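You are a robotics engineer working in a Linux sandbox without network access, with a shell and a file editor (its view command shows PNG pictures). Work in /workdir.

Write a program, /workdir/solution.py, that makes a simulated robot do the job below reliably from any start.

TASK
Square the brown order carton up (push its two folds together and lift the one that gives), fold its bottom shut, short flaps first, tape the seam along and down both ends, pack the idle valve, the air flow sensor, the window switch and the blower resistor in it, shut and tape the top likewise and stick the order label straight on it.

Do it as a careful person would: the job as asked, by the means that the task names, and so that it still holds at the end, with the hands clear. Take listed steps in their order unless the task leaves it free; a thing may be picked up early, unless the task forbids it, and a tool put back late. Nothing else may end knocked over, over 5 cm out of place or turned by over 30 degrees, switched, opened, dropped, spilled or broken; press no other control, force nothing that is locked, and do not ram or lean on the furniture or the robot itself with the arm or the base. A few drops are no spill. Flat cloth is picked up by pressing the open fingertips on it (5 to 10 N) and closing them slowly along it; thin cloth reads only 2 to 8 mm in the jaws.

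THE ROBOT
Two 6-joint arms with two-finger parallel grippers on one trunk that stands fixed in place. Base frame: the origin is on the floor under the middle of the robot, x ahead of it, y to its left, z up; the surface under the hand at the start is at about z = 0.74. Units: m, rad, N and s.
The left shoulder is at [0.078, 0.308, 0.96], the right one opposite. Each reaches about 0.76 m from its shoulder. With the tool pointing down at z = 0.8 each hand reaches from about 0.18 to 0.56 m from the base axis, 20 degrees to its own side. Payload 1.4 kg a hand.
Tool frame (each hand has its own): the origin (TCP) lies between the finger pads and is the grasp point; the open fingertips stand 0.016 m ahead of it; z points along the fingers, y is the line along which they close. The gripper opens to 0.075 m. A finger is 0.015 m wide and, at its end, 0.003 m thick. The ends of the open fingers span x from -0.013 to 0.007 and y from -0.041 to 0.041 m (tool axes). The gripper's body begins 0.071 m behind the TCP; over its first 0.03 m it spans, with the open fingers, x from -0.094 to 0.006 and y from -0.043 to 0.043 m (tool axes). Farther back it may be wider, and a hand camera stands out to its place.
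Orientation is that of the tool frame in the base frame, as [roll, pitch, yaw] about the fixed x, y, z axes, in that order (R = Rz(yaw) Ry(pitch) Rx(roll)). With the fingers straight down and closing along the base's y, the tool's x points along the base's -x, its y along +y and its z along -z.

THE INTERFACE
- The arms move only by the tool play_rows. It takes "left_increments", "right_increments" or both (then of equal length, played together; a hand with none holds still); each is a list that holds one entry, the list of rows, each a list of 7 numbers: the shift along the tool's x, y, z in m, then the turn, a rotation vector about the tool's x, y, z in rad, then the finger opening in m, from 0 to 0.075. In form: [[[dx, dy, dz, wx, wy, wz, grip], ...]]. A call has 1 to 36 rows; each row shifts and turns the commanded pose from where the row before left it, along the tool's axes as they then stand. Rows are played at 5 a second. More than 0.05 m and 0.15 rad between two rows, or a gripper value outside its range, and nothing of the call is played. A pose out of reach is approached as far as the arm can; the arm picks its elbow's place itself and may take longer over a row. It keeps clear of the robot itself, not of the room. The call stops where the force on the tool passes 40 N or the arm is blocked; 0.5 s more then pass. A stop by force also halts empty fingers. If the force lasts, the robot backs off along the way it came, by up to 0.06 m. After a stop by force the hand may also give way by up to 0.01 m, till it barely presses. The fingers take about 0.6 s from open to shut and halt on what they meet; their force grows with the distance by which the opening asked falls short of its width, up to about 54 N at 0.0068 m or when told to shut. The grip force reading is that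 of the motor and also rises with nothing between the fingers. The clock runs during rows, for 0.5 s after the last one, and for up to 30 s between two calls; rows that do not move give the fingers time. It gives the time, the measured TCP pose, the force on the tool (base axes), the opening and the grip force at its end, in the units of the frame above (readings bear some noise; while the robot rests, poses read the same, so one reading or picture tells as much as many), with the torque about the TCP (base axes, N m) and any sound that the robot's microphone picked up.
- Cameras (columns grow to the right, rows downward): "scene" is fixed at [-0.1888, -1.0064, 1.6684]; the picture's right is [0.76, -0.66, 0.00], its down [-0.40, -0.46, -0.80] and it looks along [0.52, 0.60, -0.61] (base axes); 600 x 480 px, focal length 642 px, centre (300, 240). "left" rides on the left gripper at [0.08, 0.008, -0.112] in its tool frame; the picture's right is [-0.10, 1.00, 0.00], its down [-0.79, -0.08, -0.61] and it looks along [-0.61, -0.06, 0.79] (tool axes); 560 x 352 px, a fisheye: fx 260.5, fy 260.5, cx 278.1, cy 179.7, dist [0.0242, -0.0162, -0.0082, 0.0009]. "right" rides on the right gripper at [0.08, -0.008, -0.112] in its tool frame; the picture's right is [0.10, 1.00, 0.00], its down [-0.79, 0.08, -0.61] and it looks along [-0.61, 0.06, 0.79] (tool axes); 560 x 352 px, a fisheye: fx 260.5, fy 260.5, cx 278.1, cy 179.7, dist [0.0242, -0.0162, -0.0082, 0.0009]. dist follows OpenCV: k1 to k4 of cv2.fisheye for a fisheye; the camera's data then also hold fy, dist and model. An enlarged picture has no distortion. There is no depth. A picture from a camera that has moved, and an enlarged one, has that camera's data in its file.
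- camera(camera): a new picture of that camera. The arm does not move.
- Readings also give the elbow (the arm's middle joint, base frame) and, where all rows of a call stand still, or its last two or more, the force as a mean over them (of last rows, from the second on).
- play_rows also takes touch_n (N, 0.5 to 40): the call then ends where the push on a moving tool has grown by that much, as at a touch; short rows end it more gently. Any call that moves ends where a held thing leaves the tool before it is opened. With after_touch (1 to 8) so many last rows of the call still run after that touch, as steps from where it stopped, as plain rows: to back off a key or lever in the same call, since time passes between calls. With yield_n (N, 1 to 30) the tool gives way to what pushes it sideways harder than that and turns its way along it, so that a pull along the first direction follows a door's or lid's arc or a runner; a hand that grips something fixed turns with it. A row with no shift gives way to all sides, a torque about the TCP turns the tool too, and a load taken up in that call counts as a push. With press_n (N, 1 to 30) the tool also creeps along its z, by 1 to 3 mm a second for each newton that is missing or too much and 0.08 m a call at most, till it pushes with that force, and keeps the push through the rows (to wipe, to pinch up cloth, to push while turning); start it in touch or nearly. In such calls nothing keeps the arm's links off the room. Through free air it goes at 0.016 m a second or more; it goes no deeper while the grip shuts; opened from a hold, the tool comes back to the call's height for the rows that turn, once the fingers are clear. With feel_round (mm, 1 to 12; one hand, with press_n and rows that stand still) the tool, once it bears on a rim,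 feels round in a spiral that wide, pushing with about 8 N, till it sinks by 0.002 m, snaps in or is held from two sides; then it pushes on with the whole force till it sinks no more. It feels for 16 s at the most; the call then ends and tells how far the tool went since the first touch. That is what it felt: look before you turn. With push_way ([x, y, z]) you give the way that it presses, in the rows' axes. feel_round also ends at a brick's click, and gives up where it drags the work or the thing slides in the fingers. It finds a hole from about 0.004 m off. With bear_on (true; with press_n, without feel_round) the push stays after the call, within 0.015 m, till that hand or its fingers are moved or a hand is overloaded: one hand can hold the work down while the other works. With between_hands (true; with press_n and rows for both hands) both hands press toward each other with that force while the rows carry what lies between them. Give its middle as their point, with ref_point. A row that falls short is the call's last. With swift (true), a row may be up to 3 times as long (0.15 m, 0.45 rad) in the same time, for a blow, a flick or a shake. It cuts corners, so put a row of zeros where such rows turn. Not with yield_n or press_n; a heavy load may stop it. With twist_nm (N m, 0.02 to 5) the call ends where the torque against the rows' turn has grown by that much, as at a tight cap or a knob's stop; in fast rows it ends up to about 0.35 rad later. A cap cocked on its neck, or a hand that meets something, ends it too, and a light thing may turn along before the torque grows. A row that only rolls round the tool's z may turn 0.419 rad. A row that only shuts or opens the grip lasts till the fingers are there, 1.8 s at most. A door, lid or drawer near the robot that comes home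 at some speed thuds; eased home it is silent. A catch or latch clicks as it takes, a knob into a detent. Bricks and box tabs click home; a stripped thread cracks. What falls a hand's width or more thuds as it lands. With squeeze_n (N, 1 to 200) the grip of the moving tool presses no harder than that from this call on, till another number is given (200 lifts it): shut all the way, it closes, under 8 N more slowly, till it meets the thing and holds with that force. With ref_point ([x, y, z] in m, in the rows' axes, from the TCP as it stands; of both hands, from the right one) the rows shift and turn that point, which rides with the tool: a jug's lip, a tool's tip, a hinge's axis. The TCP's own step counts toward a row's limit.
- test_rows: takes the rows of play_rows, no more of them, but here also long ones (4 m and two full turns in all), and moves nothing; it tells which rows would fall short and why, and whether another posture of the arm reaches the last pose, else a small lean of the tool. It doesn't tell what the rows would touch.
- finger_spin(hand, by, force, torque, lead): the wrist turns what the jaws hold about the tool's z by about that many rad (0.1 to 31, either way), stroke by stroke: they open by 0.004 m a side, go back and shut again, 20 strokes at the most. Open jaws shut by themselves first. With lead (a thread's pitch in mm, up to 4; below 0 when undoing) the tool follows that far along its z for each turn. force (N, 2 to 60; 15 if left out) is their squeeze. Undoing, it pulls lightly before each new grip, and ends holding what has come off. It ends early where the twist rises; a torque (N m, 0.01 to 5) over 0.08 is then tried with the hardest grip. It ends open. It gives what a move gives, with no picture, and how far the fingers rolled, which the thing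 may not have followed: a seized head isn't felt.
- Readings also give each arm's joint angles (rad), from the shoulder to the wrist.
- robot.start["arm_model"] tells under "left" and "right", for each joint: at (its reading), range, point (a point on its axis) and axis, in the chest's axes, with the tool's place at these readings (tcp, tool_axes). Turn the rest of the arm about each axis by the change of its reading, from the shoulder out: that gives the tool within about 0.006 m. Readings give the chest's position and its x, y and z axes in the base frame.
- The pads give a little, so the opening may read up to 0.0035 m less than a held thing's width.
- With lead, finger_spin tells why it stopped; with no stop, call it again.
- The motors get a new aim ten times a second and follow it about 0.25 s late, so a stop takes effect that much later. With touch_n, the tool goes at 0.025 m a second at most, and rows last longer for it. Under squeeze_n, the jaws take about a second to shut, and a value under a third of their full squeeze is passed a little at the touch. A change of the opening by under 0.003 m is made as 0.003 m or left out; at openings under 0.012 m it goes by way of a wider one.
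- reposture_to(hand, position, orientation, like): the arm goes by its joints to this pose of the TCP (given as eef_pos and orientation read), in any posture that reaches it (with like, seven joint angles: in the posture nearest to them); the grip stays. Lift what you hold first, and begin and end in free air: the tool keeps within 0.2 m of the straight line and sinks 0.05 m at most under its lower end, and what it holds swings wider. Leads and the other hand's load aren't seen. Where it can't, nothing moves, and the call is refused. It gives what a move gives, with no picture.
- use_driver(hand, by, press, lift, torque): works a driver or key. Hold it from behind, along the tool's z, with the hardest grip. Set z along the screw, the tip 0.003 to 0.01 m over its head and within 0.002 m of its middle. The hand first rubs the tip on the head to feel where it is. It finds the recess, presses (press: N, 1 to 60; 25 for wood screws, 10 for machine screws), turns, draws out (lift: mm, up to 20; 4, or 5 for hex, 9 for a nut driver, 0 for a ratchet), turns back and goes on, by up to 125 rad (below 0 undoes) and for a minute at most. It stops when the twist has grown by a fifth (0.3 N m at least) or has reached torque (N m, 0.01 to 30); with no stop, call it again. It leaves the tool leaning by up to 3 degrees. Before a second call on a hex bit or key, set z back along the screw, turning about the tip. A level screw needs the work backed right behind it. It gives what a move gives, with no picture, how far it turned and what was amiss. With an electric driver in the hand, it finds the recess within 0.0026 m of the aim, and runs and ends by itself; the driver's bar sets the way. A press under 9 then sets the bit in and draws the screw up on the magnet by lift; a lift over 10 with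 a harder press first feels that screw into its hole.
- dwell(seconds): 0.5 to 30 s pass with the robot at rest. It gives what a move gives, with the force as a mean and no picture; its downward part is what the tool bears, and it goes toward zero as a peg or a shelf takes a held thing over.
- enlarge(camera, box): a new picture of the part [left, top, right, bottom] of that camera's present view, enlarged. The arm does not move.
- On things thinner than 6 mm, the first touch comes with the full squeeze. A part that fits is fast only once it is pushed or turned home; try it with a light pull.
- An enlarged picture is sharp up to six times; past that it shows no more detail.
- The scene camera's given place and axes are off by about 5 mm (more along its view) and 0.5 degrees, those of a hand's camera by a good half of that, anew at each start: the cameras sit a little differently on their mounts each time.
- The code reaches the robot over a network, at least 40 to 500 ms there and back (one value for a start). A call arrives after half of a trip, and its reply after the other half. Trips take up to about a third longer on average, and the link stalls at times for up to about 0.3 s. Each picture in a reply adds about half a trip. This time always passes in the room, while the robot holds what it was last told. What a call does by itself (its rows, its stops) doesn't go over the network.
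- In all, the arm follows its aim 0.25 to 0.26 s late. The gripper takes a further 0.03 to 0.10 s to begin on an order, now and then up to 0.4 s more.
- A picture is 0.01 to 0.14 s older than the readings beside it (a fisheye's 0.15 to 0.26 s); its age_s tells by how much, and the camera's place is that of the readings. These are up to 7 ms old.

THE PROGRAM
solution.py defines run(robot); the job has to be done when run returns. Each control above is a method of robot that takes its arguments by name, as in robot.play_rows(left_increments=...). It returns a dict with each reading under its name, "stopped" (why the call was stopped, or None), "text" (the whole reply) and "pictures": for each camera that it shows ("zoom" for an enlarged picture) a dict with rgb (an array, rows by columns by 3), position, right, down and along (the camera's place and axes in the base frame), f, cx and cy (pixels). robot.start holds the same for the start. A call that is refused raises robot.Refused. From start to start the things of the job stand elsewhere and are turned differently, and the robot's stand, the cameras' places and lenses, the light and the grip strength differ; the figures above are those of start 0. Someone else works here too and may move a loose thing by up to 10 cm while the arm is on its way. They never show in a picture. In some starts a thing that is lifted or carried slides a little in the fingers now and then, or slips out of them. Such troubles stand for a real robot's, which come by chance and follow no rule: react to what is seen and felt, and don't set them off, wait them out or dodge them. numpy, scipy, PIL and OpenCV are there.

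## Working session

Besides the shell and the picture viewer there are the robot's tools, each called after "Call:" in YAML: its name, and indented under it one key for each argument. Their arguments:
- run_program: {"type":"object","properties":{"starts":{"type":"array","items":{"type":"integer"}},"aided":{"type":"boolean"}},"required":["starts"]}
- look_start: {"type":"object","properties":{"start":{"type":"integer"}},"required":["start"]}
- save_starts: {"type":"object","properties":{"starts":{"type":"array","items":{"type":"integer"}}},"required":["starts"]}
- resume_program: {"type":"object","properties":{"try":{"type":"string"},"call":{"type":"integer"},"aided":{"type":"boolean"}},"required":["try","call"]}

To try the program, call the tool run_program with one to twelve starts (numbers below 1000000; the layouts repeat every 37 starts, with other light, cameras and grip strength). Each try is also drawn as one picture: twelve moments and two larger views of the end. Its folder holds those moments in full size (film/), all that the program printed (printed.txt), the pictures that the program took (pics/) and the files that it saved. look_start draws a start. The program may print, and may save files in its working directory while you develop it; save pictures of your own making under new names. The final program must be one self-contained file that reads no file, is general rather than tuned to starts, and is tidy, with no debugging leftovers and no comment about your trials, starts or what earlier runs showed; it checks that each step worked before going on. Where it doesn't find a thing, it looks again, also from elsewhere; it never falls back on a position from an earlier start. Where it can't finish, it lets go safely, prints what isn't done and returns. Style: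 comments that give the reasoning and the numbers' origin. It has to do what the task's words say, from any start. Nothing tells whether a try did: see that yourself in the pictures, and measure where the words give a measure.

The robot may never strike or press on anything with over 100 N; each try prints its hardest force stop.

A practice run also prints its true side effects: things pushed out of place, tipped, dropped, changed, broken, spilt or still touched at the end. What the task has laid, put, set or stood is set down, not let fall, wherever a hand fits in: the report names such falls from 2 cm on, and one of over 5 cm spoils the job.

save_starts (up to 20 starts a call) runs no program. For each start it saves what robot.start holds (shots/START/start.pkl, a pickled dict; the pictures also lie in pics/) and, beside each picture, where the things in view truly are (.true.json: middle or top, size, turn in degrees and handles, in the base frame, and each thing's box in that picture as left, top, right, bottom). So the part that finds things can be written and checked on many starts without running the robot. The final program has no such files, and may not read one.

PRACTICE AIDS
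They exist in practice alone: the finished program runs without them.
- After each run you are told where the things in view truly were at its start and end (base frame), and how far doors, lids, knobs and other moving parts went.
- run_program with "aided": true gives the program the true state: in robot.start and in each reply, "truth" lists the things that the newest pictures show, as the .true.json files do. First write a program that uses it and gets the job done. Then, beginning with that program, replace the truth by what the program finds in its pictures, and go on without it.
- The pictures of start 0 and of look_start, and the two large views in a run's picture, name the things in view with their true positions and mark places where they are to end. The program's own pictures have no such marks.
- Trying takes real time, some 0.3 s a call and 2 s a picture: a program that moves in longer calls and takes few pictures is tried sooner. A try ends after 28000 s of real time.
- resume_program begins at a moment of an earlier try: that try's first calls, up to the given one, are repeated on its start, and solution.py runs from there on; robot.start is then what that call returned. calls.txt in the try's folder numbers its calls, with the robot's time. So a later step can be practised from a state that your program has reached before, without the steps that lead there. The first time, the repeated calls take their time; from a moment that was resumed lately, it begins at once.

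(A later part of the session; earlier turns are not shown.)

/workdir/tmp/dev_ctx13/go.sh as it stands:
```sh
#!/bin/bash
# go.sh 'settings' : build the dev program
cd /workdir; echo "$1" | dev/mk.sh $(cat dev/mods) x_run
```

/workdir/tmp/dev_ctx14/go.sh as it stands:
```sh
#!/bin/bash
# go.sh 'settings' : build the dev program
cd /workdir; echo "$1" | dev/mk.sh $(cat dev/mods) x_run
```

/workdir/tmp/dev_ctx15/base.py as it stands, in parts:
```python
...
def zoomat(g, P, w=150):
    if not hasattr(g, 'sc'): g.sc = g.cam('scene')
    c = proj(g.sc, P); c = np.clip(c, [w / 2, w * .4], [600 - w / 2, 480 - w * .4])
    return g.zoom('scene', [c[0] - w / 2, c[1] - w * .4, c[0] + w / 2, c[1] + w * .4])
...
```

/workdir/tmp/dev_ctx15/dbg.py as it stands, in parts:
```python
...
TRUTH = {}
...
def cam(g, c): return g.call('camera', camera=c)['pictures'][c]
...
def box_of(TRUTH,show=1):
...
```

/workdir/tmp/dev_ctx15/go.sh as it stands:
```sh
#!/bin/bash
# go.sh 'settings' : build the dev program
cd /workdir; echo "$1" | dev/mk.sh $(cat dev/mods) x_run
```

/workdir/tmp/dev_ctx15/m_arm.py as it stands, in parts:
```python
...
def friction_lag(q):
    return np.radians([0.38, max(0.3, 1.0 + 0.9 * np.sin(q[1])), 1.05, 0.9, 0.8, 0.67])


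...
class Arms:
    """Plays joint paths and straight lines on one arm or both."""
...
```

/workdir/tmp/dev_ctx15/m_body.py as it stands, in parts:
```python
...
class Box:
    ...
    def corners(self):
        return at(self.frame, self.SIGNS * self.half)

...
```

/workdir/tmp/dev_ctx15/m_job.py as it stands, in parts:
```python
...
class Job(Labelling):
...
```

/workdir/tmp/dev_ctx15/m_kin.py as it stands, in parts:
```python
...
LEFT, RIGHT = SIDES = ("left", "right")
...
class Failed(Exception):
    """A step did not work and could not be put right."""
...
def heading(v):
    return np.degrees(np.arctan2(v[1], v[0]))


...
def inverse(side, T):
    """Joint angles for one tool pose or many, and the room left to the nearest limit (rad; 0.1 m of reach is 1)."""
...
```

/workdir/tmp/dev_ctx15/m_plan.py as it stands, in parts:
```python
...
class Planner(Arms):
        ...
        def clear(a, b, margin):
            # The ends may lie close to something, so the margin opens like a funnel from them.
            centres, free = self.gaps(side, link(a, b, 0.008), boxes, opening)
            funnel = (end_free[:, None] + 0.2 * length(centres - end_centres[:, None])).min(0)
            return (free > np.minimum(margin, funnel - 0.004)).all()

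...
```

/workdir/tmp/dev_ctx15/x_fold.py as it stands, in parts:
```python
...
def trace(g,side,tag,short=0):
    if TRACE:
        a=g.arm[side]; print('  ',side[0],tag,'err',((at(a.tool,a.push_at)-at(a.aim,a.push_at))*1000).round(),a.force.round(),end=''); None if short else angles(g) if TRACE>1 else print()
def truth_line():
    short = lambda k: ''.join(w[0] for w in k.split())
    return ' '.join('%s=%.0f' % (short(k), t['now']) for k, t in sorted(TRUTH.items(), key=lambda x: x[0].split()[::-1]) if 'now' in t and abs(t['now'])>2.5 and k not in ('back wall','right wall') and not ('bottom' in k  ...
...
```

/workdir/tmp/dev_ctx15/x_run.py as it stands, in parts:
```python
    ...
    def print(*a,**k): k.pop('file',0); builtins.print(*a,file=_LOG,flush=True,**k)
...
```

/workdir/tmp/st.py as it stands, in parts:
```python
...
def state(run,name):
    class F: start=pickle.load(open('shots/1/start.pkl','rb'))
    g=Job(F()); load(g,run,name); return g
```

View /workdir/tmp/a.png

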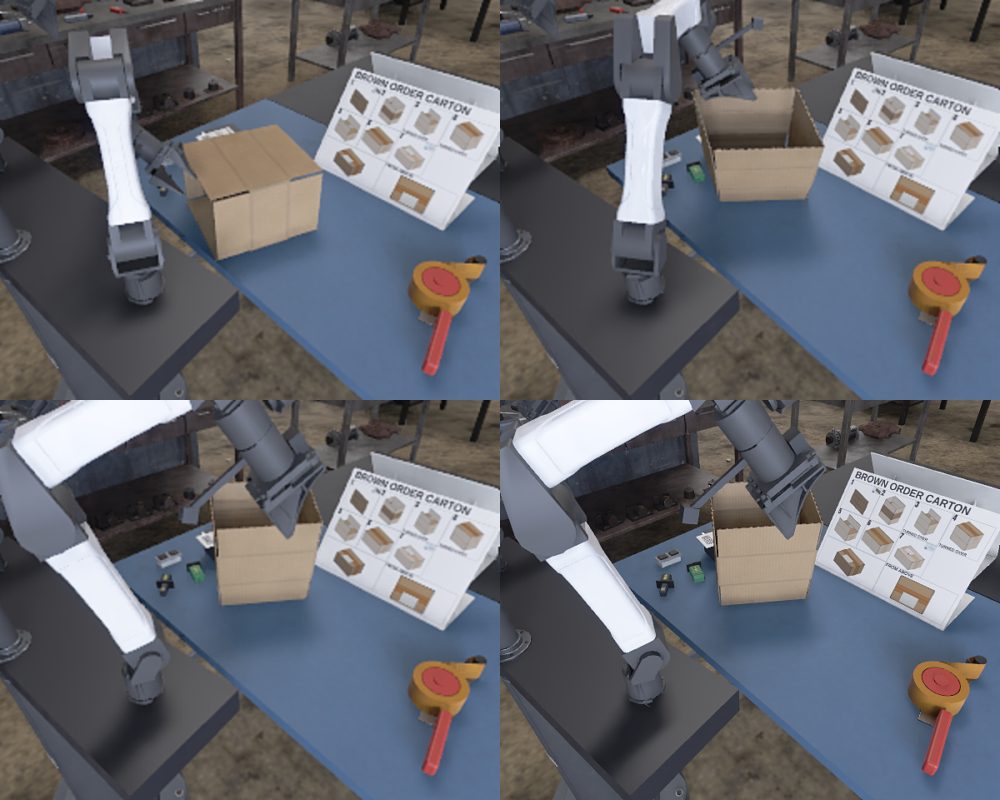

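```bash
cd /workdir; cat tmp/rv.py; ls runs/094_start105; cat > tmp/t1.py <<'E'
import builtins
exec(open('tmp/rv.py').read())
g=state('094_start105','s3')
P=builtins.print
P('carton',g.carton.middle,heading(g.carton.frame[:3,0]),g.carton.shear,'table',g.table)
P('label',g.label[:3,3],heading(g.label[:3,0]))
for b in g.solids['feeder']: P(b.frame[:3,3],b.half)
P([p[:2,3] for p in g.parts])
P('sheet',[b.corners()[:,:2].round(2).tolist() for b in g.solids['sheet']][0])
E
python3 tmp/t1.py; grep -n "seen\|parts" runs/094_start105/log.txt | cut -c1-200; sed -n 75,140p dev/m_fold.py; grep -n "def stand_up" -B32 -A22 dev/m_tape.py
```

```text
exec(open('tmp/st.py').read())
import re,glob
def views_before(d,n,count,g):
    """the last count hand views up to call n"""
    calls=[l for l in open(d+'/calls.txt').read().split('\n') if l.strip()]; k=0; files=[]
    pics=sorted([f for f in glob.glob(d+'/pics/*.png') if '/000_' not in f],key=lambda f:int(f.split('/')[-1].split('_')[0]))
    cams=[l for l in calls if re.search(r'camera|enlarge',l)]
    num=lambda l:int(re.search(r'\d+',l)[0])
    sel=[f for f,l in zip(pics,cams) if num(l)<=n][-count:]; views=[]
    for f in sel:
        p=loadpic(f); side=f.split('_')[-1][:-4]; v=View(side,p); a=g.arm[side]
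        nominal=g.eye[side][0]@inv(a.mount); q=inverse(side,v.frame@inv(nominal))[0]; a.sliding=np.zeros(6); q=q+a.unread(q)
        v.joints,v.frame=q,forward(side,q)@g.eye[side][0]; v.hide(*body_balls(side,q,0)); v.mark_table(g.outline,g.table); views.append(v)
    return views
calls.txt
film
film.png
found.pkl
log.txt
pics
printed.txt
s2.pkl
s3.pkl
seen0055.jpg
seen0070.jpg
seen0074.jpg
seen0078.jpg
solution.py
carton [ 0.4316 -0.2495  0.8161] -117.06152759911504 3.5861780264614027 table 0.7291452356875672
label [ 0.5917 -0.0022  0.8041] -21.992742928559984
[ 0.6158 -0.012   0.7666] [0.059  0.06   0.0375]
[array([0.4794, 0.1079]), array([ 0.4741, -0.0128]), array([ 0.6598, -0.1789]), array([0.3773, 0.0158])]
sheet [[0.68, -0.69], [0.84, -0.71], [0.74, -0.26], [0.9, -0.28], [0.73, -0.7], [0.89, -0.72], [0.79, -0.27], [0.95, -0.29]]
3:  parts [29] 0.479 0.108 y-13 m0.90 | 0.660 -0.179 y-17 m0.70 | 0.474 -0.013 y57 m0.89 | 0.377 0.016 y37 m0.70
22:  seen [55] t=150 match 0.993 [ 0.432 -0.249  0.816] yaw -117.1 shear 3.6 moved [7. 8.] | true lw=94 [ -1. -16.  -8.] -1.4
32:  seen [70] t=195 match 0.853 [ 0.493 -0.238  0.865] yaw -61.5 shear 7.5 moved [53. 12.] | true bbf=4 lw=105 [ -9. -39. -22.] -17.2
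33:  seen [74] t=202 match 0.571 [ 0.535 -0.22   0.865] yaw -46.4 shear -1.5 moved [95. 30.] | true bbf=4 lw=90 [ -8. -30. -23.] -2.5
34:  seen [78] t=208 match 0.591 [ 0.531 -0.222  0.865] yaw -45.9 shear -0.7 moved [91. 28.] | true bbf=4 lw=90 [-12. -32. -23.] -1.9
                self.stay([side], 10, push={side: push - 10 * Z})
                trace(self, side, 'harder')
            if self.arm[side].tip[2] > at(T, TIP)[2] + 0.025:
                return k
        return len(way)

    def lift_off(self, side, way):
        """Back along a stroke as far as the flap springs after the fingers, and up."""
        self.line({side: way[::-1] + [pose(0.05 * Z) @ way[0]]}, pace=0.015, push={side: 0 * Z})

    def stroke_flap(self, edge):
        """Tells whether it gave. The right hand folds both long flaps, the left one from across the right one."""
        angles = (min(self.carton.folded[edge], 12), 15, 30, 50, 70, 88) + (106, 120) * (edge in ENDS)
        hands = product(SIDES, (False, True)) if edge in ENDS else [(RIGHT, edge == LEFT)]
        plans = [(*self.plan_stroke(side, edge, angles, across), side) for side, across in hands]
        way, _, side = min(plans, key=lambda plan: plan[1])
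        note(self, side, way, [plan[1] for plan in plans])
        if edge == RIGHT:
            self.hold_near_flap(way)
        else:
            self.make_room(side)
            self.go(side, pose(0.03 * Z) @ way[0], 0)
        done = self.stroke(side, edge, angles, way)
        self.lift_off(side, way[min(done, 3):done + 1])
        if edge == RIGHT:
            self.line({LEFT: pose(0.06 * Z) @ self.arm[LEFT].aim}, pace=0.015, push={LEFT: 0 * Z})
        return done == len(way)

    def fold_long_flap(self, edge):
        """Tells whether it has gone over; it then springs back to about 45 degrees, and else to about 12."""
        gave = self.stroke_flap(edge)
        self.carton.folded[edge] = 12
        self.find_carton([self.carton.moved()] * int(gave), **{edge: 45 if gave else 12})
        return self.carton.folded[edge] == 45

    def plan_squeeze(self, side, edge, stations):
        carton = self.carton
        holds = grid(np.linspace(-0.05, 0.05, 11), range(-40, 41, 5), (1, -1))
        boxes, leans = self.boxes("carton") + carton.boxes(**{edge: 180}), np.arange(-40, 41, 5)
        poses = np.array([[astride(holds, carton, edge, angle, lean, reach, -opening / 2) for lean in leans]
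                          for angle, reach, opening in stations])
        costs = np.array([self.strain(side, T, boxes, opening=station[2], alone=True)[1] + leans[:, None] ** 2 / 900
                          for T, station in zip(poses, stations)])
        total = costs.min(1).sum(0) + 10 * np.abs(holds[:, 0]) + (holds[:, 1] / 30) ** 2
        best = total.argmin()
        return [T[cost[:, best].argmin(), best] for T, cost in zip(poses, costs)], total.min()

    def squeeze_crease(self, edge, until, seconds):
        """A short flap springs back by 50 to 75 degrees and would jam the long ones.
        Press it down with one finger and shut the jaws on it and its wall, so that it stays level."""
        gap = 0.009 + 0.035 * np.tan(np.radians(180 - until))
        first = min(self.carton.folded[edge], 80)
        stations = [(32, 0.088, OPEN), (first, 0.05, OPEN), (90, 0.05, OPEN), (120, 0.056, OPEN), (until + 6, 0.033, gap)]
        plans = [(*self.plan_squeeze(side, edge, stations), side) for side in SIDES]
        way, _, side = min(plans, key=lambda plan: plan[1])
        note(self, side, way, [plan[1] for plan in plans])
        self.make_room(side)
        self.go(side, way[0], OPEN)
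        self.line({side: way[1:4]}, pace=0.008, push={side: -3.5 * Z})
        self.line({side: way[4]}, pace=0.002, grip={side: (OPEN, gap)}, squeeze_n=12)
        self.wait(seconds)
        trace(self, side, until)
        self.line({side: way[3]}, pace=0.004, grip={side: (gap, OPEN)})
        self.line({side: way[2::-1]}, pace=0.012, push={side: 0 * Z})
```

```bash
cd /workdir; cat tmp/e3.py | head -40; cat tmp/abort.py; grep -n "def stand_up" -B36 -A20 dev/m_*.py | cut -d- -f3- | cut -c1-200
```

```text
RESUME=('082_start64','shoved'); FIRST=6; LAST=7
IMS=[]
def shot(g,tag):
    trace(g,LEFT,tag); trace(g,RIGHT,tag); print('     tips',[(at(inv(g.carton.frame),g.arm[s].tip)*1000).round() for s in SIDES]); TRUTH.clear()
    for s in SIDES:
        a=g.arm[s]; lag=inverse(s,a.sent)[0]-inverse(s,a.reading)[0]; print('     lag',np.degrees(lag).round(1),'fr',np.degrees(friction_lag(a.q)*a.sliding).round(1),'ff',np.degrees(lever(s,a.q,TIP)@a.push/STIFFNESS).round(1),'trim',np.degrees(a.trim).round(1))
    a=zoomat(g,at(g.carton.frame,(0,0,-.05)),270)['rgb']; b=cam(g,LEFT)['rgb']; c=cam(g,RIGHT)['rgb']; print('     ',truth_line(),end=''); box_of(TRUTH)
    IMS.append(np.vstack([cv2.resize(a,(380,304)),cv2.resize(b,(380,239)),cv2.resize(c,(380,239))])[...,::-1]); cv2.imwrite('x.png',np.hstack(IMS))
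def quarter_turn(self, pivot, goal):
    carton, axis = self.carton, self.carton.frame[:3, 0]
    tips, moves, cost = self.plan_turn(carton.frame, pivot, goal)
    outward = {side: axis * np.sign(axis[1] * FOOT[side][1]) for side in SIDES}
    for s in SIDES: print((inv(carton.frame)@tips[s]).round(3)[:3])
    self.go_both({side: pose(0.025 * outward[side]) @ tips[side] for side in SIDES})
    self.settle(*SIDES)
    self.line(tips, pace=0.005); shot(self,'there')
    self.stay(SIDES, 4, push={side: -10 * outward[side] for side in SIDES}); shot(self,'push')
    for arm in self.arm.values():
        arm.weight, arm.weight_at = CARTON_WEIGHT / 2, TIP
    for t in (.12,.4,1):
        self.line({side: pose(t*moves[1][:3,3]) @ tips[side] for side in SIDES}, pace=0.006); shot(self,t)
    raise Failed('x')
Job.quarter_turn=quarter_turn
def FIX(g):
    f=Job.let_go; h=Job.hold_flaps; n=[0]
    def lg(self): f(self); Job.let_go=f; raise Failed('abort')
    def hf(self):
        n[0]+=1
        if n[0]>1: raise Failed('second strip')
        h(self)
    Job.let_go=lg; Job.hold_flaps=hf
        self.set_down(side, [pose(z * Z) @ place @ grip for z in (0.05, 0.001)])
        self.expect_parts(self.parts + [place])

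    def pack_next(self):
        """Stow a part, or lay one ready. One that is hard to take comes first, while the carton can still be carried."""
        self.to_workplace(self.working_costs)
        poses, wanted = self.plan_stowing(LANES[(LANES * self.last_lane < 0) | (self.packed % 2 == 0)])
        picks = self.pick_costs()
        costs = picks[SIDES.index(RIGHT)] + wanted
        k, grip = np.unravel_index(costs.argmin(), costs.shape)
        ease = picks.min((0, 2))
        if max(ease.max() - 5, costs.min() - wanted.min() - 2.5) > self.laid_ready:
            self.laid_ready += 1
            return self.lay_ready(ease.argmax() if ease.max() > 5 else ease.argmin(), wanted, self.carton.frame)
        note(self, RIGHT, [poses[grip]], [costs.min() - wanted.min()])
        self.take_part(RIGHT, k, PART_GRIPS[grip])
        self.stow(poses[grip])
        self.packed, self.laid_ready, self.last_lane = self.packed + 1, 0, at(inv(self.carton.frame) @ poses[grip], TIP)[1]
        self.find_carton(); TRACE and (cam(self, RIGHT), parts_true(self))

    def handle_part(self, action, *arguments):
        """After a mishap the parts are looked for anew."""
        known = list(self.parts)
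        try:
            action(*arguments)
        except Missed as trouble:
            print('MISSED', trouble)
            lost = [pose(arm.tip) for arm in self.arm.values() if arm.held and not arm.holding]
            inside = hull(WALL, 0.3).placed(self.carton.frame).distance(self.arm[RIGHT].tip) < 0.03
            self.let_go()
            self.find_carton()
            if not self.look_for_parts(4 - self.packed, known + lost):
                if not (self.taped and inside) or len(self.parts) < 3 - self.packed:
                    raise Failed("a part is not in sight")
                self.packed += 1              # it has fallen into the carton

dev/m_pack.py:162:    def stand_up(self):
        """Parts that lie where the carton has to stand are first moved aside."""
        self.solids["parts"] = []
        site, ideal = self.workplace()
        self.expect_parts(self.parts)
        for _ in range(4):
            if self.workplace()[1] < ideal + 2:
                break
            k = hull(self.carton.height).placed(site).distance(np.array(self.parts)[:, :3, 3]).argmin()
            self.handle_part(self.lay_ready, k, 1 + PART_GRIPS[:, 2, 2], site, 2)
        self.to_workplace(self.working_costs)

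    def pack(self):
        for _ in range(30):
            if self.packed == 4:
                return
            self.handle_part(self.pack_next)
        raise Failed("not all parts can be packed")
```

```bash
cd /workdir; cat > tmp/e4.py <<'E'
RESUME=('094_start105','s3'); FIRST=3; LAST=4
IMS=[]
def shot(g,tag):
    trace(g,RIGHT,tag); TRUTH.clear()
    for s in (RIGHT,):
        a=g.arm[s]; lag=inverse(s,a.sent)[0]-inverse(s,a.reading)[0]; print('     q',np.degrees(a.q).round(),'lag',np.degrees(lag).round(1),'fr',np.degrees(friction_lag(a.q)*a.sliding).round(1),'trim',np.degrees(a.trim).round(1),a.gap)
    a=zoomat(g,np.array([.47,-.22,.87]),300)['rgb']; c=cam(g,RIGHT)['rgb']; print('     ',truth_line(),end=''); box_of(TRUTH)
    IMS.append(np.vstack([cv2.resize(a,(320,256)),cv2.resize(c,(320,201))])[...,::-1]); z=IMS+[0*IMS[0]]*(-len(IMS)%5); cv2.imwrite('x.png',np.vstack([np.hstack(z[i:i+5]) for i in range(0,len(z),5)]))
def line(self,ways,**k):
    for s,w in ways.items():
        for T in (w if isinstance(w,list) else [w]):
            Arms.line(self,{s:T},**k); shot(self,'line')
Job.line=line
def fc(self,*a,**k): Job.line=Arms.line; raise Failed('x')
Job.find_carton=fc
E
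dev/go.sh "$(cat tmp/e4.py)"; sed -n 1,128p dev/m_pack.py
```

```text
# ------------------------------------------------------------------ packing
# With its camera the hand is nearly as long as the carton. Only the right one reaches all of the
# bottom, and only with some grips. So a part that it cannot take that way is first laid ready for it.

def tilted(yaw, roll, pitch):
    return Rotation.from_euler("ZXY", np.c_[yaw, roll, pitch], degrees=True).as_matrix()


PART_GRIPS = held_at(0.01 * Z, tilted(*grid((0, 180), (0, -10, 10), range(120, 241, 10)).T))
PART_BALLS = np.array([[x, 0, PART[2] / 2, PART[1] / 2] for x in (-0.02, 0.02)])
PART_TOP, PART_GYRATION = (PART[2] - 0.005) * Z, length(PART[:2]) / 12 ** 0.5
BOTTOM = 2 * CARD - WALL - CARD / 2           # its inside, in the carton's frame
# Two rows of two: where along the carton they go, and how far they are slid there. The second row
# shoves the first up to the near end, which leaves the far flap room to be creased right down.
ROWS, LANES = [(-0.063, 0), (0.012, 0.026)], np.array([-0.034, -0.024, 0.034, 0.044])


class Packing(Taping):

    last_lane = laid_ready = 0

    def shaft(self):
        """The carton with thick walls, which cannot slip between the hand's balls."""
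        return [Box(self.carton.crease(edge), (-0.06, -0.14, -WALL), (CARD / 2, 0.14, FLAP)) for edge in INWARD] + self.boxes("carton")

    def plan_stowing(self, lanes):
        """For each grip the best tool pose in the next row, and its cost. The part may come down a little tilted."""
        along, slide = ROWS[self.packed // 2]
        x, y, yaw, roll, pitch = grid([along], lanes, (-12, 0, 12), (-9, 0, 9), range(-10, 11, 5)).T
        height = BOTTOM + 0.003 + np.radians(np.abs(np.c_[pitch, roll])) @ PART[:2] / 2
        poses = self.carton.frame @ pose(np.c_[x, y, height], tilted(yaw, roll, pitch)) @ PART_GRIPS[:, None]
        liking = (yaw / 20) ** 2 + (roll / 20) ** 2 + (pitch / 20) ** 2 + 30 * (0.044 - np.abs(y))
        costs = np.max([[self.strain(RIGHT, pose(back * self.carton.frame[:3, 0]) @ options, self.shaft(), opening=0.055, alone=True)[1]
                         for options in poses] for back in {0, slide}], 0) + liking
        return poses[np.arange(len(poses)), costs.argmin(1)], costs.min(1)

    def part_costs(self, side, places, grips, but):
        """How hard each grip is on a part in each place, with one part out of the way."""
        poses, boxes = (places[:, None] @ grips).reshape(-1, 4, 4), self.boxes(self.solids["parts"][but])
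        costs = [self.strain(side, pose(z * Z) @ poses, boxes, touching=0, opening=0.07, alone=True)[1] for z in (0, 0.055)]
        return np.maximum(*costs).reshape(len(places), -1)

    def take_part(self, side, k, grip):
        """It is looked at once more from just above."""
        arm, part = self.arm[side], self.parts[k]
        self.make_room(side)
        self.go(side, pose(0.055 * Z) @ part @ grip, 0.07)
        self.settle(side, within=0.003)
        self.expect_parts(self.parts[:k] + self.parts[k + 1:])
        view = self.look(side)
        view.hide_boxes(self.boxes("trunk"), margin=0)
        found, match = self.fit_part([view], part, 3)
        seen_parts(self, [view], [(found, match), (part, 0)])
        if match < 0.2 or np.greater(apart(found, part), (0.016, 0.35)).any():
            raise Missed("a part has been moved")
        self.line({side: [pose(0.04 * Z) @ found @ grip, found @ grip]}, pace=0.012)
        self.grasp(side, (0.008, 0.066), 30)
        arm.load = np.c_[at(inv(grip), PART_BALLS[:, :3]), PART_BALLS[:, 3]]
        self.line({side: pose(0.05 * Z) @ found @ grip}, pace=0.012)
        print('gap', arm.gap)

    def stow(self, T):
        """Straight up from the pose in the carton. Higher up the hand has to lean away from its shoulder."""
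        down = pose(ROWS[self.packed // 2][1] * self.carton.frame[:3, 0]) @ T
        tip = at(down, TIP)
        outward = unit((tip - FOOT[RIGHT]) * (1, 1, 0))
        options = np.array([held_at(tip + share * (self.carton.middle - tip) * (1, 1, 0), rot(cross(outward, Z), lean) @ T[:3, :3])
                            for share in (0, 0.2, 0.4, 0.6) for lean in range(0, 41, 4)])
        steps = [pose(z * Z) @ options for z in (0.205, 0.16, 0.12, 0.08, 0.04)] + [down[None], T[None]]
        way, cost = self.choose(RIGHT, steps, [self.shaft()] * len(steps), opening=0.055, alone=True)
        note(self, RIGHT, way, [cost])
        self.set_down(RIGHT, way)

    def pick_costs(self):
        """By side, part and grip."""
        return np.array([[self.part_costs(side, part[None], PART_GRIPS, k)[0] for k, part in enumerate(self.parts)] for side in SIDES])

    def free_part(self, k):
        """Make a part easier to take: move the carton out of the arm's way, drag the part nearer, or push it round.
        For far out the hand has to lean, and then the jaws only get round a part that points towards it."""
        part, box, shape = self.parts[k], self.solids["parts"][k], hull(self.carton.height)

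        def reaching(place):
            return min(self.plan_drag(side, at(part, [PART_TOP]), self.boxes("carton", box) + [shape.placed(place)])[1] for side in SIDES)

        def taking(places):
            return np.min([self.part_costs(side, places, PART_GRIPS[::2], k).min(1) for side in SIDES], 0)

        aside = self.better_place(self.carton.frame, self.places([heading(self.carton.frame[:3, 0])])[0][::3], reaching, 3)
        if aside is not None:
            return self.move_towards(aside)
        moved = self.draw_in(part, [box], PART_TOP + 0.006 * unit(part[:3, 3] * (1, 1, 0)) @ part[:3, :3], 6, taking)
        if moved is part:
            places = part @ all_standing((-0.02, 0, 0.02), (-0.02, 0, 0.02), range(-80, 81, 20), 0)
            moved = self.shove(part, box, PART_GYRATION, places[(taking(places) + 10 * remoteness(places, part)).argmin()], [box])
        self.expect_parts(self.parts[:k] + [moved] + self.parts[k + 1:])
        if not self.look_for_parts(len(self.parts), self.parts):
            raise Missed("a part is not in sight")

    def lay_ready(self, k, wanted, site, bearable=np.inf):
        """Move a part to where it is clear of the carton's site, and the right hand can take it with one of the wanted grips.
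        bearable: the cost of having to move it once more."""
        for attempt in range(8):
            part, picks = self.parts[k], self.pick_costs()[:, k]
            if picks.min() < 5 + attempt:
                break
            self.free_part(k)
            k = length(np.array(self.parts)[:, :3, 3] - part[:3, 3]).argmin()
        else:
            raise Failed("a part is out of reach")
        places = all_standing(np.arange(0.2, 0.6, 0.03), np.arange(-0.5, 0.4, 0.03), range(0, 360, 20), self.table)
        others = self.boxes(self.solids["parts"][k]) + [hull(self.carton.height).placed(self.carton.frame)]
        places = places[np.min([box.distance(places[:, :3, 3]) for box in others] + [within(self.outline, places[:, :3, 3]) + 0.01], 0) > 0.055]
        second, plans = np.argsort(wanted)[:4], []
        later = np.minimum((self.part_costs(RIGHT, places, PART_GRIPS[second], k) + wanted[second]).min(1), bearable) + remoteness(places, part)
        later += sum(over(0.1 - box.distance(places[:, :3, 3]), 0.035) for box in [hull(self.carton.height).placed(site), *self.solids["gun"]])
        for side, taking in zip(SIDES, picks):
            first = np.argsort(taking)[:10]
            costs = self.part_costs(side, places, PART_GRIPS[first], k) + taking[first] + later[:, None]
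            best, grip = np.unravel_index(costs.argmin(), costs.shape)
            plans.append((costs.min(), side, places[best], PART_GRIPS[first[grip]]))
        cost, side, place, grip = min(plans, key=lambda plan: plan[0])
        note(self, side, [place @ grip], [cost - wanted.min()])
        self.take_part(side, k, grip)
        self.set_down(side, [pose(z * Z) @ place @ grip for z in (0.05, 0.001)])
        self.expect_parts(self.parts + [place])
```

Call:
resume_program:
  try: "094_start105"
  call: 55
  aided: true

```text
start 105: the program ran to its end; ended at 219 s after 39 calls; force stops 0; side effects: none; picture: runs/095_start105/film.png
truly, at the start (base frame, m): brown order carton middle [0.43, -0.245, 0.738], turned -111.0 degrees; idle valve middle [0.652, -0.157, 0.754], turned 157.0 degrees; brown order carton inside top [0.389, -0.229, 0.824], turned -111.0 degrees; air flow sensor middle [0.375, 0.027, 0.749], turned -141.0 degrees; window switch middle [0.475, 0.12, 0.751], turned -13.0 degrees; blower resistor middle [0.476, -0.001, 0.751], turned -120.0 degrees; order label middle [0.592, 0.015, 0.811], turned -110.0 degrees; brown order carton back bottom flap middle [0.282, -0.37, 0.747], turned to 0.0 degrees (shut 90.0, open 0.0); brown order carton front bottom flap middle [0.343, -0.211, 0.738], turned to 0.0 degrees (shut 90.0, open 0.0); brown order carton left bottom flap middle [0.359, -0.18, 0.744], turned to 0.0 degrees (shut 90.0, open 0.0); brown order carton right bottom flap middle [0.272, -0.404, 0.741], turned to -0.0 degrees (shut 90.0, open 0.0); brown order carton back wall middle [0.369, -0.404, 0.747], turned to 178.0 degrees (shut 90.0, open 0.0); brown order carton left wall middle [0.443,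 -0.213, 0.744], turned to 2.0 degrees (shut 90.0, open 0.0); brown order carton right wall middle [0.356, -0.437, 0.741], turned to 2.0 degrees (shut 90.0, open 0.0); brown order carton back top flap middle [0.456, -0.438, 0.747], turned to 0.0 degrees (shut 90.0, open 0.0); brown order carton front top flap middle [0.518, -0.279, 0.738], turned to 0.0 degrees (shut 90.0, open 0.0)
truly, at the end (base frame, m): brown order carton middle [0.484, -0.252, 0.869], turned -46.0 degrees; idle valve middle [0.652, -0.157, 0.754], turned 157.0 degrees; brown order carton inside top [0.538, -0.2, 0.931], turned -46.0 degrees; air flow sensor middle [0.375, 0.027, 0.749], turned -141.0 degrees; window switch middle [0.475, 0.12, 0.751], turned -13.0 degrees; blower resistor middle [0.476, -0.001, 0.751], turned -120.0 degrees; order label middle [0.592, 0.015, 0.811], turned -110.0 degrees; brown order carton front bottom flap middle [0.469, -0.266, 0.961], turned to 0.2 degrees (shut 90.0, open 0.0); brown order carton left bottom flap middle [0.449, -0.121, 0.975], turned to -1.3 degrees (shut 90.0, open 0.0); brown order carton right bottom flap middle [0.618, -0.298, 0.975], turned to -0.0 degrees (shut 90.0, open 0.0); brown order carton back bottom flap middle [0.596, -0.157, 0.997], turned to 3.1 degrees (shut 90.0, open 0.0)
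truly, parts that move: brown order carton back bottom flap turns from 90 (shut) to 0 (open) degrees: 0 at the start, -25.8 to 18.6 on the way, 3.1 at the end; brown order carton front bottom flap turns from 90 (shut) to 0 (open) degrees: 0 at the start, 0 to 0.2 on the way, 0.2 at the end; brown order carton left bottom flap turns from 90 (shut) to 0 (open) degrees: 0 at the start, -3.4 to 0 on the way, -1.3 at the end; brown order carton right bottom flap turns from 90 (shut) to 0 (open) degrees: -0 at the start, -0 to -0 on the way, -0 at the end; brown order carton back wall turns from 90 (shut) to 0 (open) degrees: 178 at the start, 45 to 178 on the way, 82.2 at the end; brown order carton left wall turns from 90 (shut) to 0 (open) degrees: 2 at the start, 2 to 135 on the way, 97.8 at the end; brown order carton right wall turns from 90 (shut) to 0 (open) degrees: 2 at the start, 2 to 135 on the way, 97.8 at the end; brown order carton back top flap turns from 90 (shut) to 0 (open) degrees: 0 at the start, 0 to 0 on the way, 0 at the end
FAILED step 3 x
```

```bash
cd /workdir; grep -v "File\|\^\|raise" runs/095_start105/log.txt | tr -s ' ' | sed 's/\. / /g; s/\.\]/]/g' | tr '\n' '|' | sed 's/| r line/\n/g' | cut -c1-260 | head -16
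```

```text
== 3 standing it up [55] t=150|workplace right[0.86] [(57, 61, -29)]|workplace right[1.76] [(58, 61, -28)]| work cost inf|workplace right[1.76] [(58, 61, -28)]|carry_towards right[ 1.25 1045 1000 ] [(-26, -47, 7), (8, -29, -105)]
 err [ 1 -1 1] [-3 -3 1]| q [ 46 30 103 72 -47 7] lag [-0.2 1.1 -1.3 -0.6 -1.3 -0.8] fr [-0.4 1.4 -1 -0.9 -0.8 -0.7] trim [ 0.1 -0.2 -0.2 0.5 -1 0.1] 0.0449| lw=94 box [ 0.444 -0.229 0.825] yaw -117.5 z [ 0.89 -0.46 0 ]
 err [11 -3 12] [ 0 -0 -2]| q [ 46 26 99 81 -47 7] lag [-0.1 -1.1 -1 1.4 2.7 -0.6] fr [-0.4 -1.4 -1 0.9 -0.8 -0.7] trim [ 0.1 -0.2 -0.2 0.5 -1 0.1] 0.0078| bbf=-25 lw=93 box [ 0.435 -0.223 0.835] yaw -116.6 z [ 0.88 -0.45 -0.14]| r pinch 0.0043 err [11 -4 16] 
 err [-5 -3 -1] [1 5 1]| q [ 39 4 103 53 -60 -62] lag [-0.3 -1.2 0.1 -1.6 -1.6 -2.7] fr [-0.4 -1.1 1 -0.9 0.4 -0.7] trim [ 0.1 -0.2 -0.2 0.5 -1 0.1] 0.0031| bbf=-11 lw=84 box [ 0.458 -0.22 0.933] yaw -84.9 z [ 0.85 -0.06 -0.52]
 err [-2 -4 4] [-5 -3 -4]| q [ 34 9 91 59 -48 -79] lag [-0.4 1.3 -2.3 1.4 0.5 -1.4] fr [-0.4 1.1 -1 0.9 0.8 -0.7] trim [ 0.1 -0.2 -0.2 0.5 -1 0.1] 0.0031| bbf=-11 lw=84 box [ 0.454 -0.221 0.931] yaw -72.6 z [ 0.7 0.02 -0.72]
 err [ 6 -1 13] [-4 -3 -2]| q [ 30 19 79 67 -37 -93] lag [-0.4 1.1 -1 3 1.3 -2.1] fr [-0.4 1.3 -1 0.9 0.8 -0.7] trim [ 0.1 -0.2 -0.2 0.5 -1 0.1] 0.0031| bbf=-13 lw=88 box [ 0.47 -0.214 0.917] yaw -61.1 z [ 0.54 0.11 -0.83]
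 err [16 7 29] [-4 -1 1]| q [ 27 32 67 74 -29 -105] lag [-0.5 3 -0.3 6 0 -3.1] fr [-0.4 1.5 -1 0.9 0.8 -0.7] trim [ 0.1 -0.2 -0.2 0.5 -1 0.1] 0.0031| bbf=-12 lw=103 box [ 0.493 -0.201 0.893] yaw -47.0 z [ 0.31 0.23 -0.92]| r over 0.0031 err [16 7 29] [-4 -1 1]
 err [27 18 40] [ 5 6 10]| q [ 27 31 73 68 -29 -105] lag [-0.5 1.8 3.1 6.6 -1.9 -2.5] fr [-0.4 -0.3 1 -0.9 0.8 -0.7] trim [ 0.1 -0.2 -0.2 0.5 -1 0.1] 0.0031| lw=104 box [ 0.503 -0.192 0.889] yaw -46.5 z [ 0.23 0.18 -0.96]
 err [2 4 2] [-6 -4 -4]| q [ 27 32 61 79 -29 -105] lag [-0.4 1.8 -1.7 2.5 -0.7 -0.5] fr [-0.4 1.5 -1 0.9 0.8 -0.7] trim [ 0.1 -0.2 -0.2 0.5 -1 0.1] 0.0402| bbf=4 lw=100 box [ 0.508 -0.201 0.894] yaw -46.0 z [ 0.29 0.27 -0.92]|Traceback (most recent call last):
```

View /workdir/runs/095_start105/x.png

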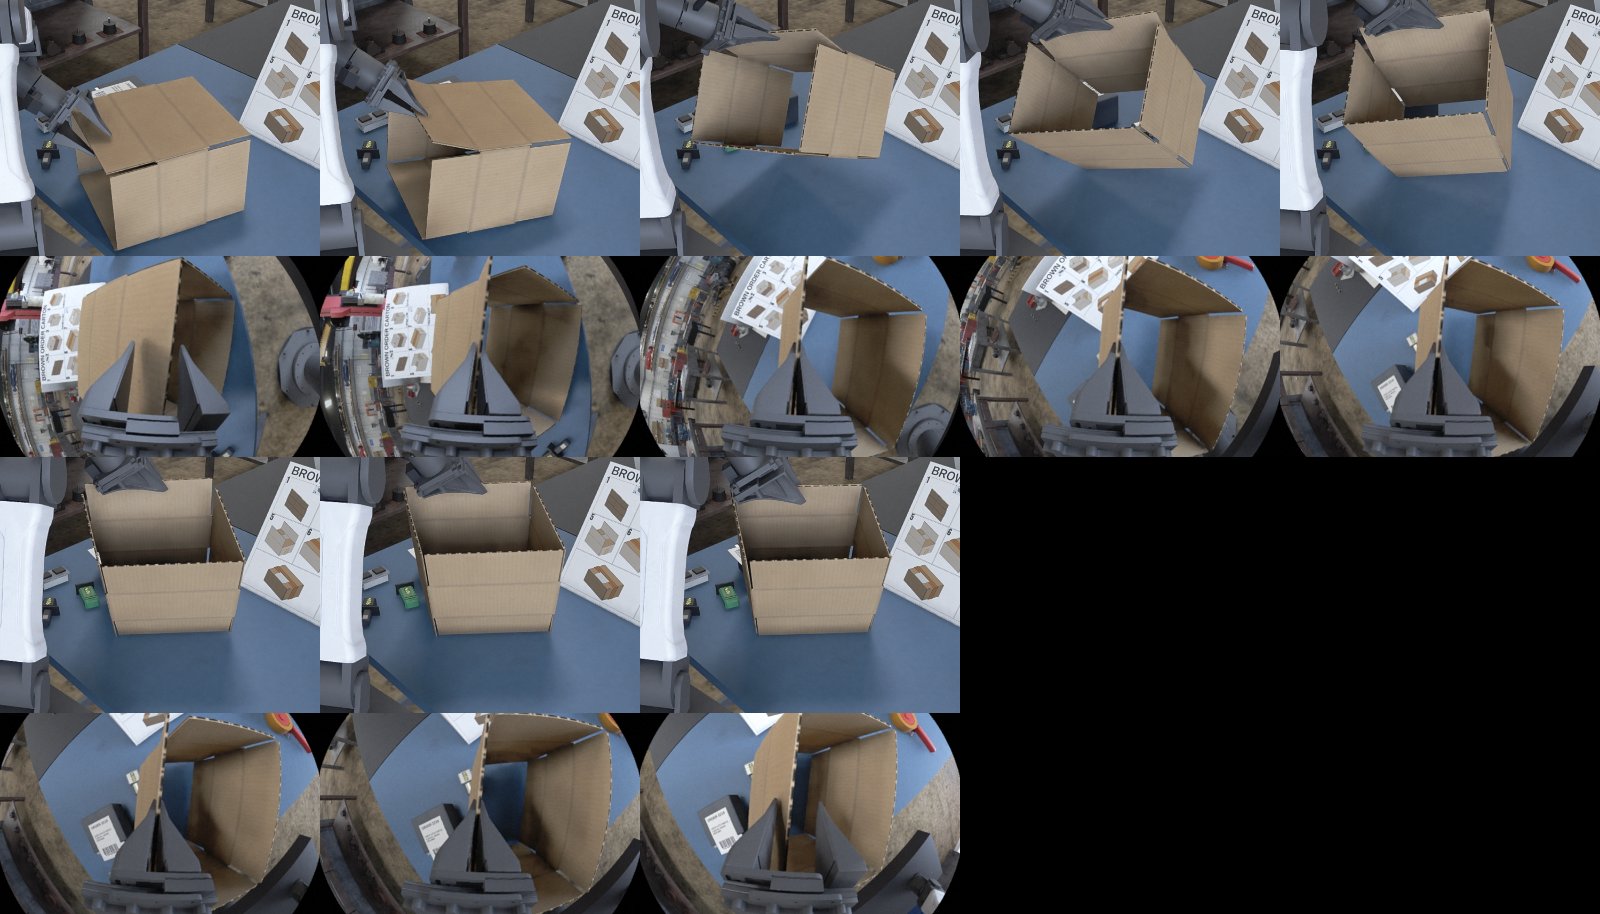

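```bash
cd /workdir; for r in runs/094_start1* runs/082_start*; do grep -A4 "^carry_towards" $r/log.txt | grep "carry_tow\|over\|seen" | tr -s ' ' | sed -E 's/\. / /g; s/\.\]/]/g; s/carry_towards (.)[a-z]*\[ ?([0-9.]+) ([0-9]+).*/\n\1 \3/; s/ [rl] over [0-9.]+ err (\[[^]]*\]).*/ \1/; s/ seen.*shear ([-0-9.]+) moved/ mv/; s/\| true//' | tr -d '\n' | cut -c1-330; echo " ${r##*start}"; done
```

```text
l 1030 [5 2 3] mv [-14 7]  bbf=-4 lw=85 [ -5 -1 -10] -1.1r 1000 [-2 -1 -1] mv [-1 -4]  bbf=-4 lbf=66 rbf=93 lw=91 [ -0 -1 -10] -0.5r 1000 [ 1 -2 -2] mv [-37 34]  ltf=6 rtf=28 lw=89 [-32 43 -9] -3.8r 1000 [-3 -4 -1] mv [ 54 -53]  ltf=6 rtf=28 lw=89 [15 -6 -9] -48.3 mv [ 36 -43]  ltf=6 rtf=28 lw=89 [-3 4 -9] -0.7
 100
l 1045 [17 5 6] mv [-7 23]  bbf=-7 lw=75 [10 -7 -7] 2.4r 1000 [-3 -2 -0] mv [-0 -8]  bbf=-7 lw=76 [ 12 -15 -7] 2.1r 1000 [ 2 -0 2] mv [-4 8]  lw=90 [ 1 -3 -5] -0.4r 1000 [-1 -2 -1] mv [ 6 -10]  lw=90 [ 11 -21 -6] -4.7
 101
l 1015 [ 0 -2 1] mv [-17 9]  lw=85 [-12 1 -5] 2.2r 1000 [-1 2 1] mv [ 1 -5]  lbf=68 lw=90 [-8 -5 -5] 0.4r 1000 mv [-15 -4]  lw=89 [-90 5 -5] 1.1l 1000 mv [-1 1]  [-91 7 -5] 1.0l 1000 mv [-0 1]  [-91 7 -5] 1.0l 1000 mv [-0 -1]  [-91 7 -5] 1.4l 1000 mv [-0 0]  [-91 7 -5] 1.1l 1000 mv [-1 -1]  [-92 6 -5] 2.0l 1000 mv [1 0]  [-91 7 
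 102
l 1015 [4 6 2] mv [ 8 -2]  lw=86 [ -5 -29 -12] -0.8r 1000 [-2 -2 -1] mv [-1 -0]  lw=86 [ -0 -25 -12] -1.6r 1000 [ 0 -1 1] mv [-0 5]  lw=90 [-11 -10 -11] -1.7r 1000 [-3 -0 0] mv [31 -4]  lw=90 [ 11 -19 -11] -17.7r 1000 mv [-18 -1]  lw=90 [ -8 -20 -11] -9.6r 1000 [-4 -2 -2] mv [ 3 -1]  lw=90 [-10 4 -11] 1.4r 1000 [-4 -2 -1] mv [34
 103
l 1015 [-0 3 2] mv [-11 12]  lw=86 [ 6 -1 -10] 0.8r 1000 [-1 -3 1] mv [-2 4]  lw=89 [ 1 17 -8] 0.2
 104
r 1045 [16 8 30] mv [53 12]  bbf=4 lw=105 [ -9 -39 -22] -17.2 mv [95 30]  bbf=4 lw=90 [ -8 -30 -23] -2.5
 105
 106
l 1015 [4 2 0] mv [-4 6]  lw=84 [12 9 -6] 3.2r 1000 [-3 -1 -1] mv [ 1 -7]  lbf=68 rbf=92 lw=90 [10 8 -6] 1.1r 1000 [-3 -2 -2] mv [-5 -1]  lw=90 [ 3 20 -5] 4.5
 107
l 1030 mv [ 29 -21]  lw=75 [-1 10 -9] 0.9l 1030 [3 5 5] mv [ 2 -3]  lw=78 [ -5 8 -11] 6.0r 1000 [-0 -1 2] mv [ 4 -5]  lw=89 [ -8 4 -10] 2.9
 108
l 1045 [3 2 2] mv [-8 6]  lw=86 [ 1 6 -8] 7.4r 1000 [-3 -2 0] mv [-4 -2]  lw=90 [-7 5 -5] 0.0
 109
l 1045 [ 3 2 11] mv [-5 8]  bbf=-4 lw=86 [ 0 2 -5] 1.4r 1000 [-3 1 -0] mv [-1 -3]  bbf=-5 lbf=64 rbf=92 lw=88 [-2 1 -4] 0.5r 1000 [-2 2 -0] mv [-1 2]  lw=88 [-4 8 -3] 1.5
 110
l 1015 [4 2 3] mv [-10 15]  lw=83 [10 17 -6] 8.2
 111
 37
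l 1015 [3 2 2] mv [-9 13]  lw=84 [ 8 14 -8] 11.6r 1000 [-3 -1 1] mv [ 1 -8]  lbf=66 rbf=92 lw=89 [-1 6 -7] 1.9
 41
l 1030 [6 4 9] mv [-8 7]  bbf=-3 lw=85 [ 4 3 -7] 2.6r 1000 [-3 -1 0] mv [-2 -0]  lw=88 [ 6 5 -5] -1.1
 42
l 1030 [ 7 5 15] mv [4 7]  bbf=-5 lw=86 [ 2 -1 -6] 7.6r 1000 [-2 -2 -0] mv [ 3 -7]  bbf=-5 lbf=70 rbf=95 lw=90 [ -8 -14 -4] -1.4r 1000 [-4 -1 -1] mv [-0 11]  rbf=92 lw=89 [-15 9 -3] -3.2
 47
r 1015 [ 2 -4 -2] mv [2 1]  lw=90 [-4 -3 -2] 0.1r 1000 [ 0 0 -1] mv [ 0 -4]  lw=90 [-2 -6 -2] 0.9r 1000 [ 1 -4 -1] mv [-7 4]  lw=88 [-8 8 -1] -0.8
 50
r 1045 mv [29 -3]  lw=87 [ 2 1 -9] 1.7r 1045 [19 15 21] mv [ 34 -17]  bbf=-4 lw=95 [ 4 -0 -9] -2.1r 1000 [-1 -0 0] mv [-1 -6]  bbf=-4 lw=90 [-5 -0 -9] -2.2
 53
l 1015 [2 6 1] mv [-4 16]  lw=86 [-10 5 -5] 0.8
 60
l 1015 [3 2 7] mv [-13 17]  lw=84 [ 1 -2 -5] 7.8
 62
l 1030 [ 5 -3 7] mv [-14 2]  bbf=-4 lw=83 [ 3 -38 8] 3.1r 1000 [ 0 -1 -1] mv [-5 -1]  lw=88 [11 -4 -4] -3.8
 64
l 1015 [4 4 1] mv [ 1 -0]  lw=85 [ -6 -27 -12] -1.2
 66
 81
l 1015 [ 6 -0 0] mv [-7 14]  lw=82 [ 0 2 -9] 1.5l 1000 [ 1 -2 7] mv [-2 -3]  lw=84 [ 0 3 -9] 1.2r 1000 [-3 -0 -3] mv [ 2 -1]  lw=88 [12 3 -7] -6.1
 83
```

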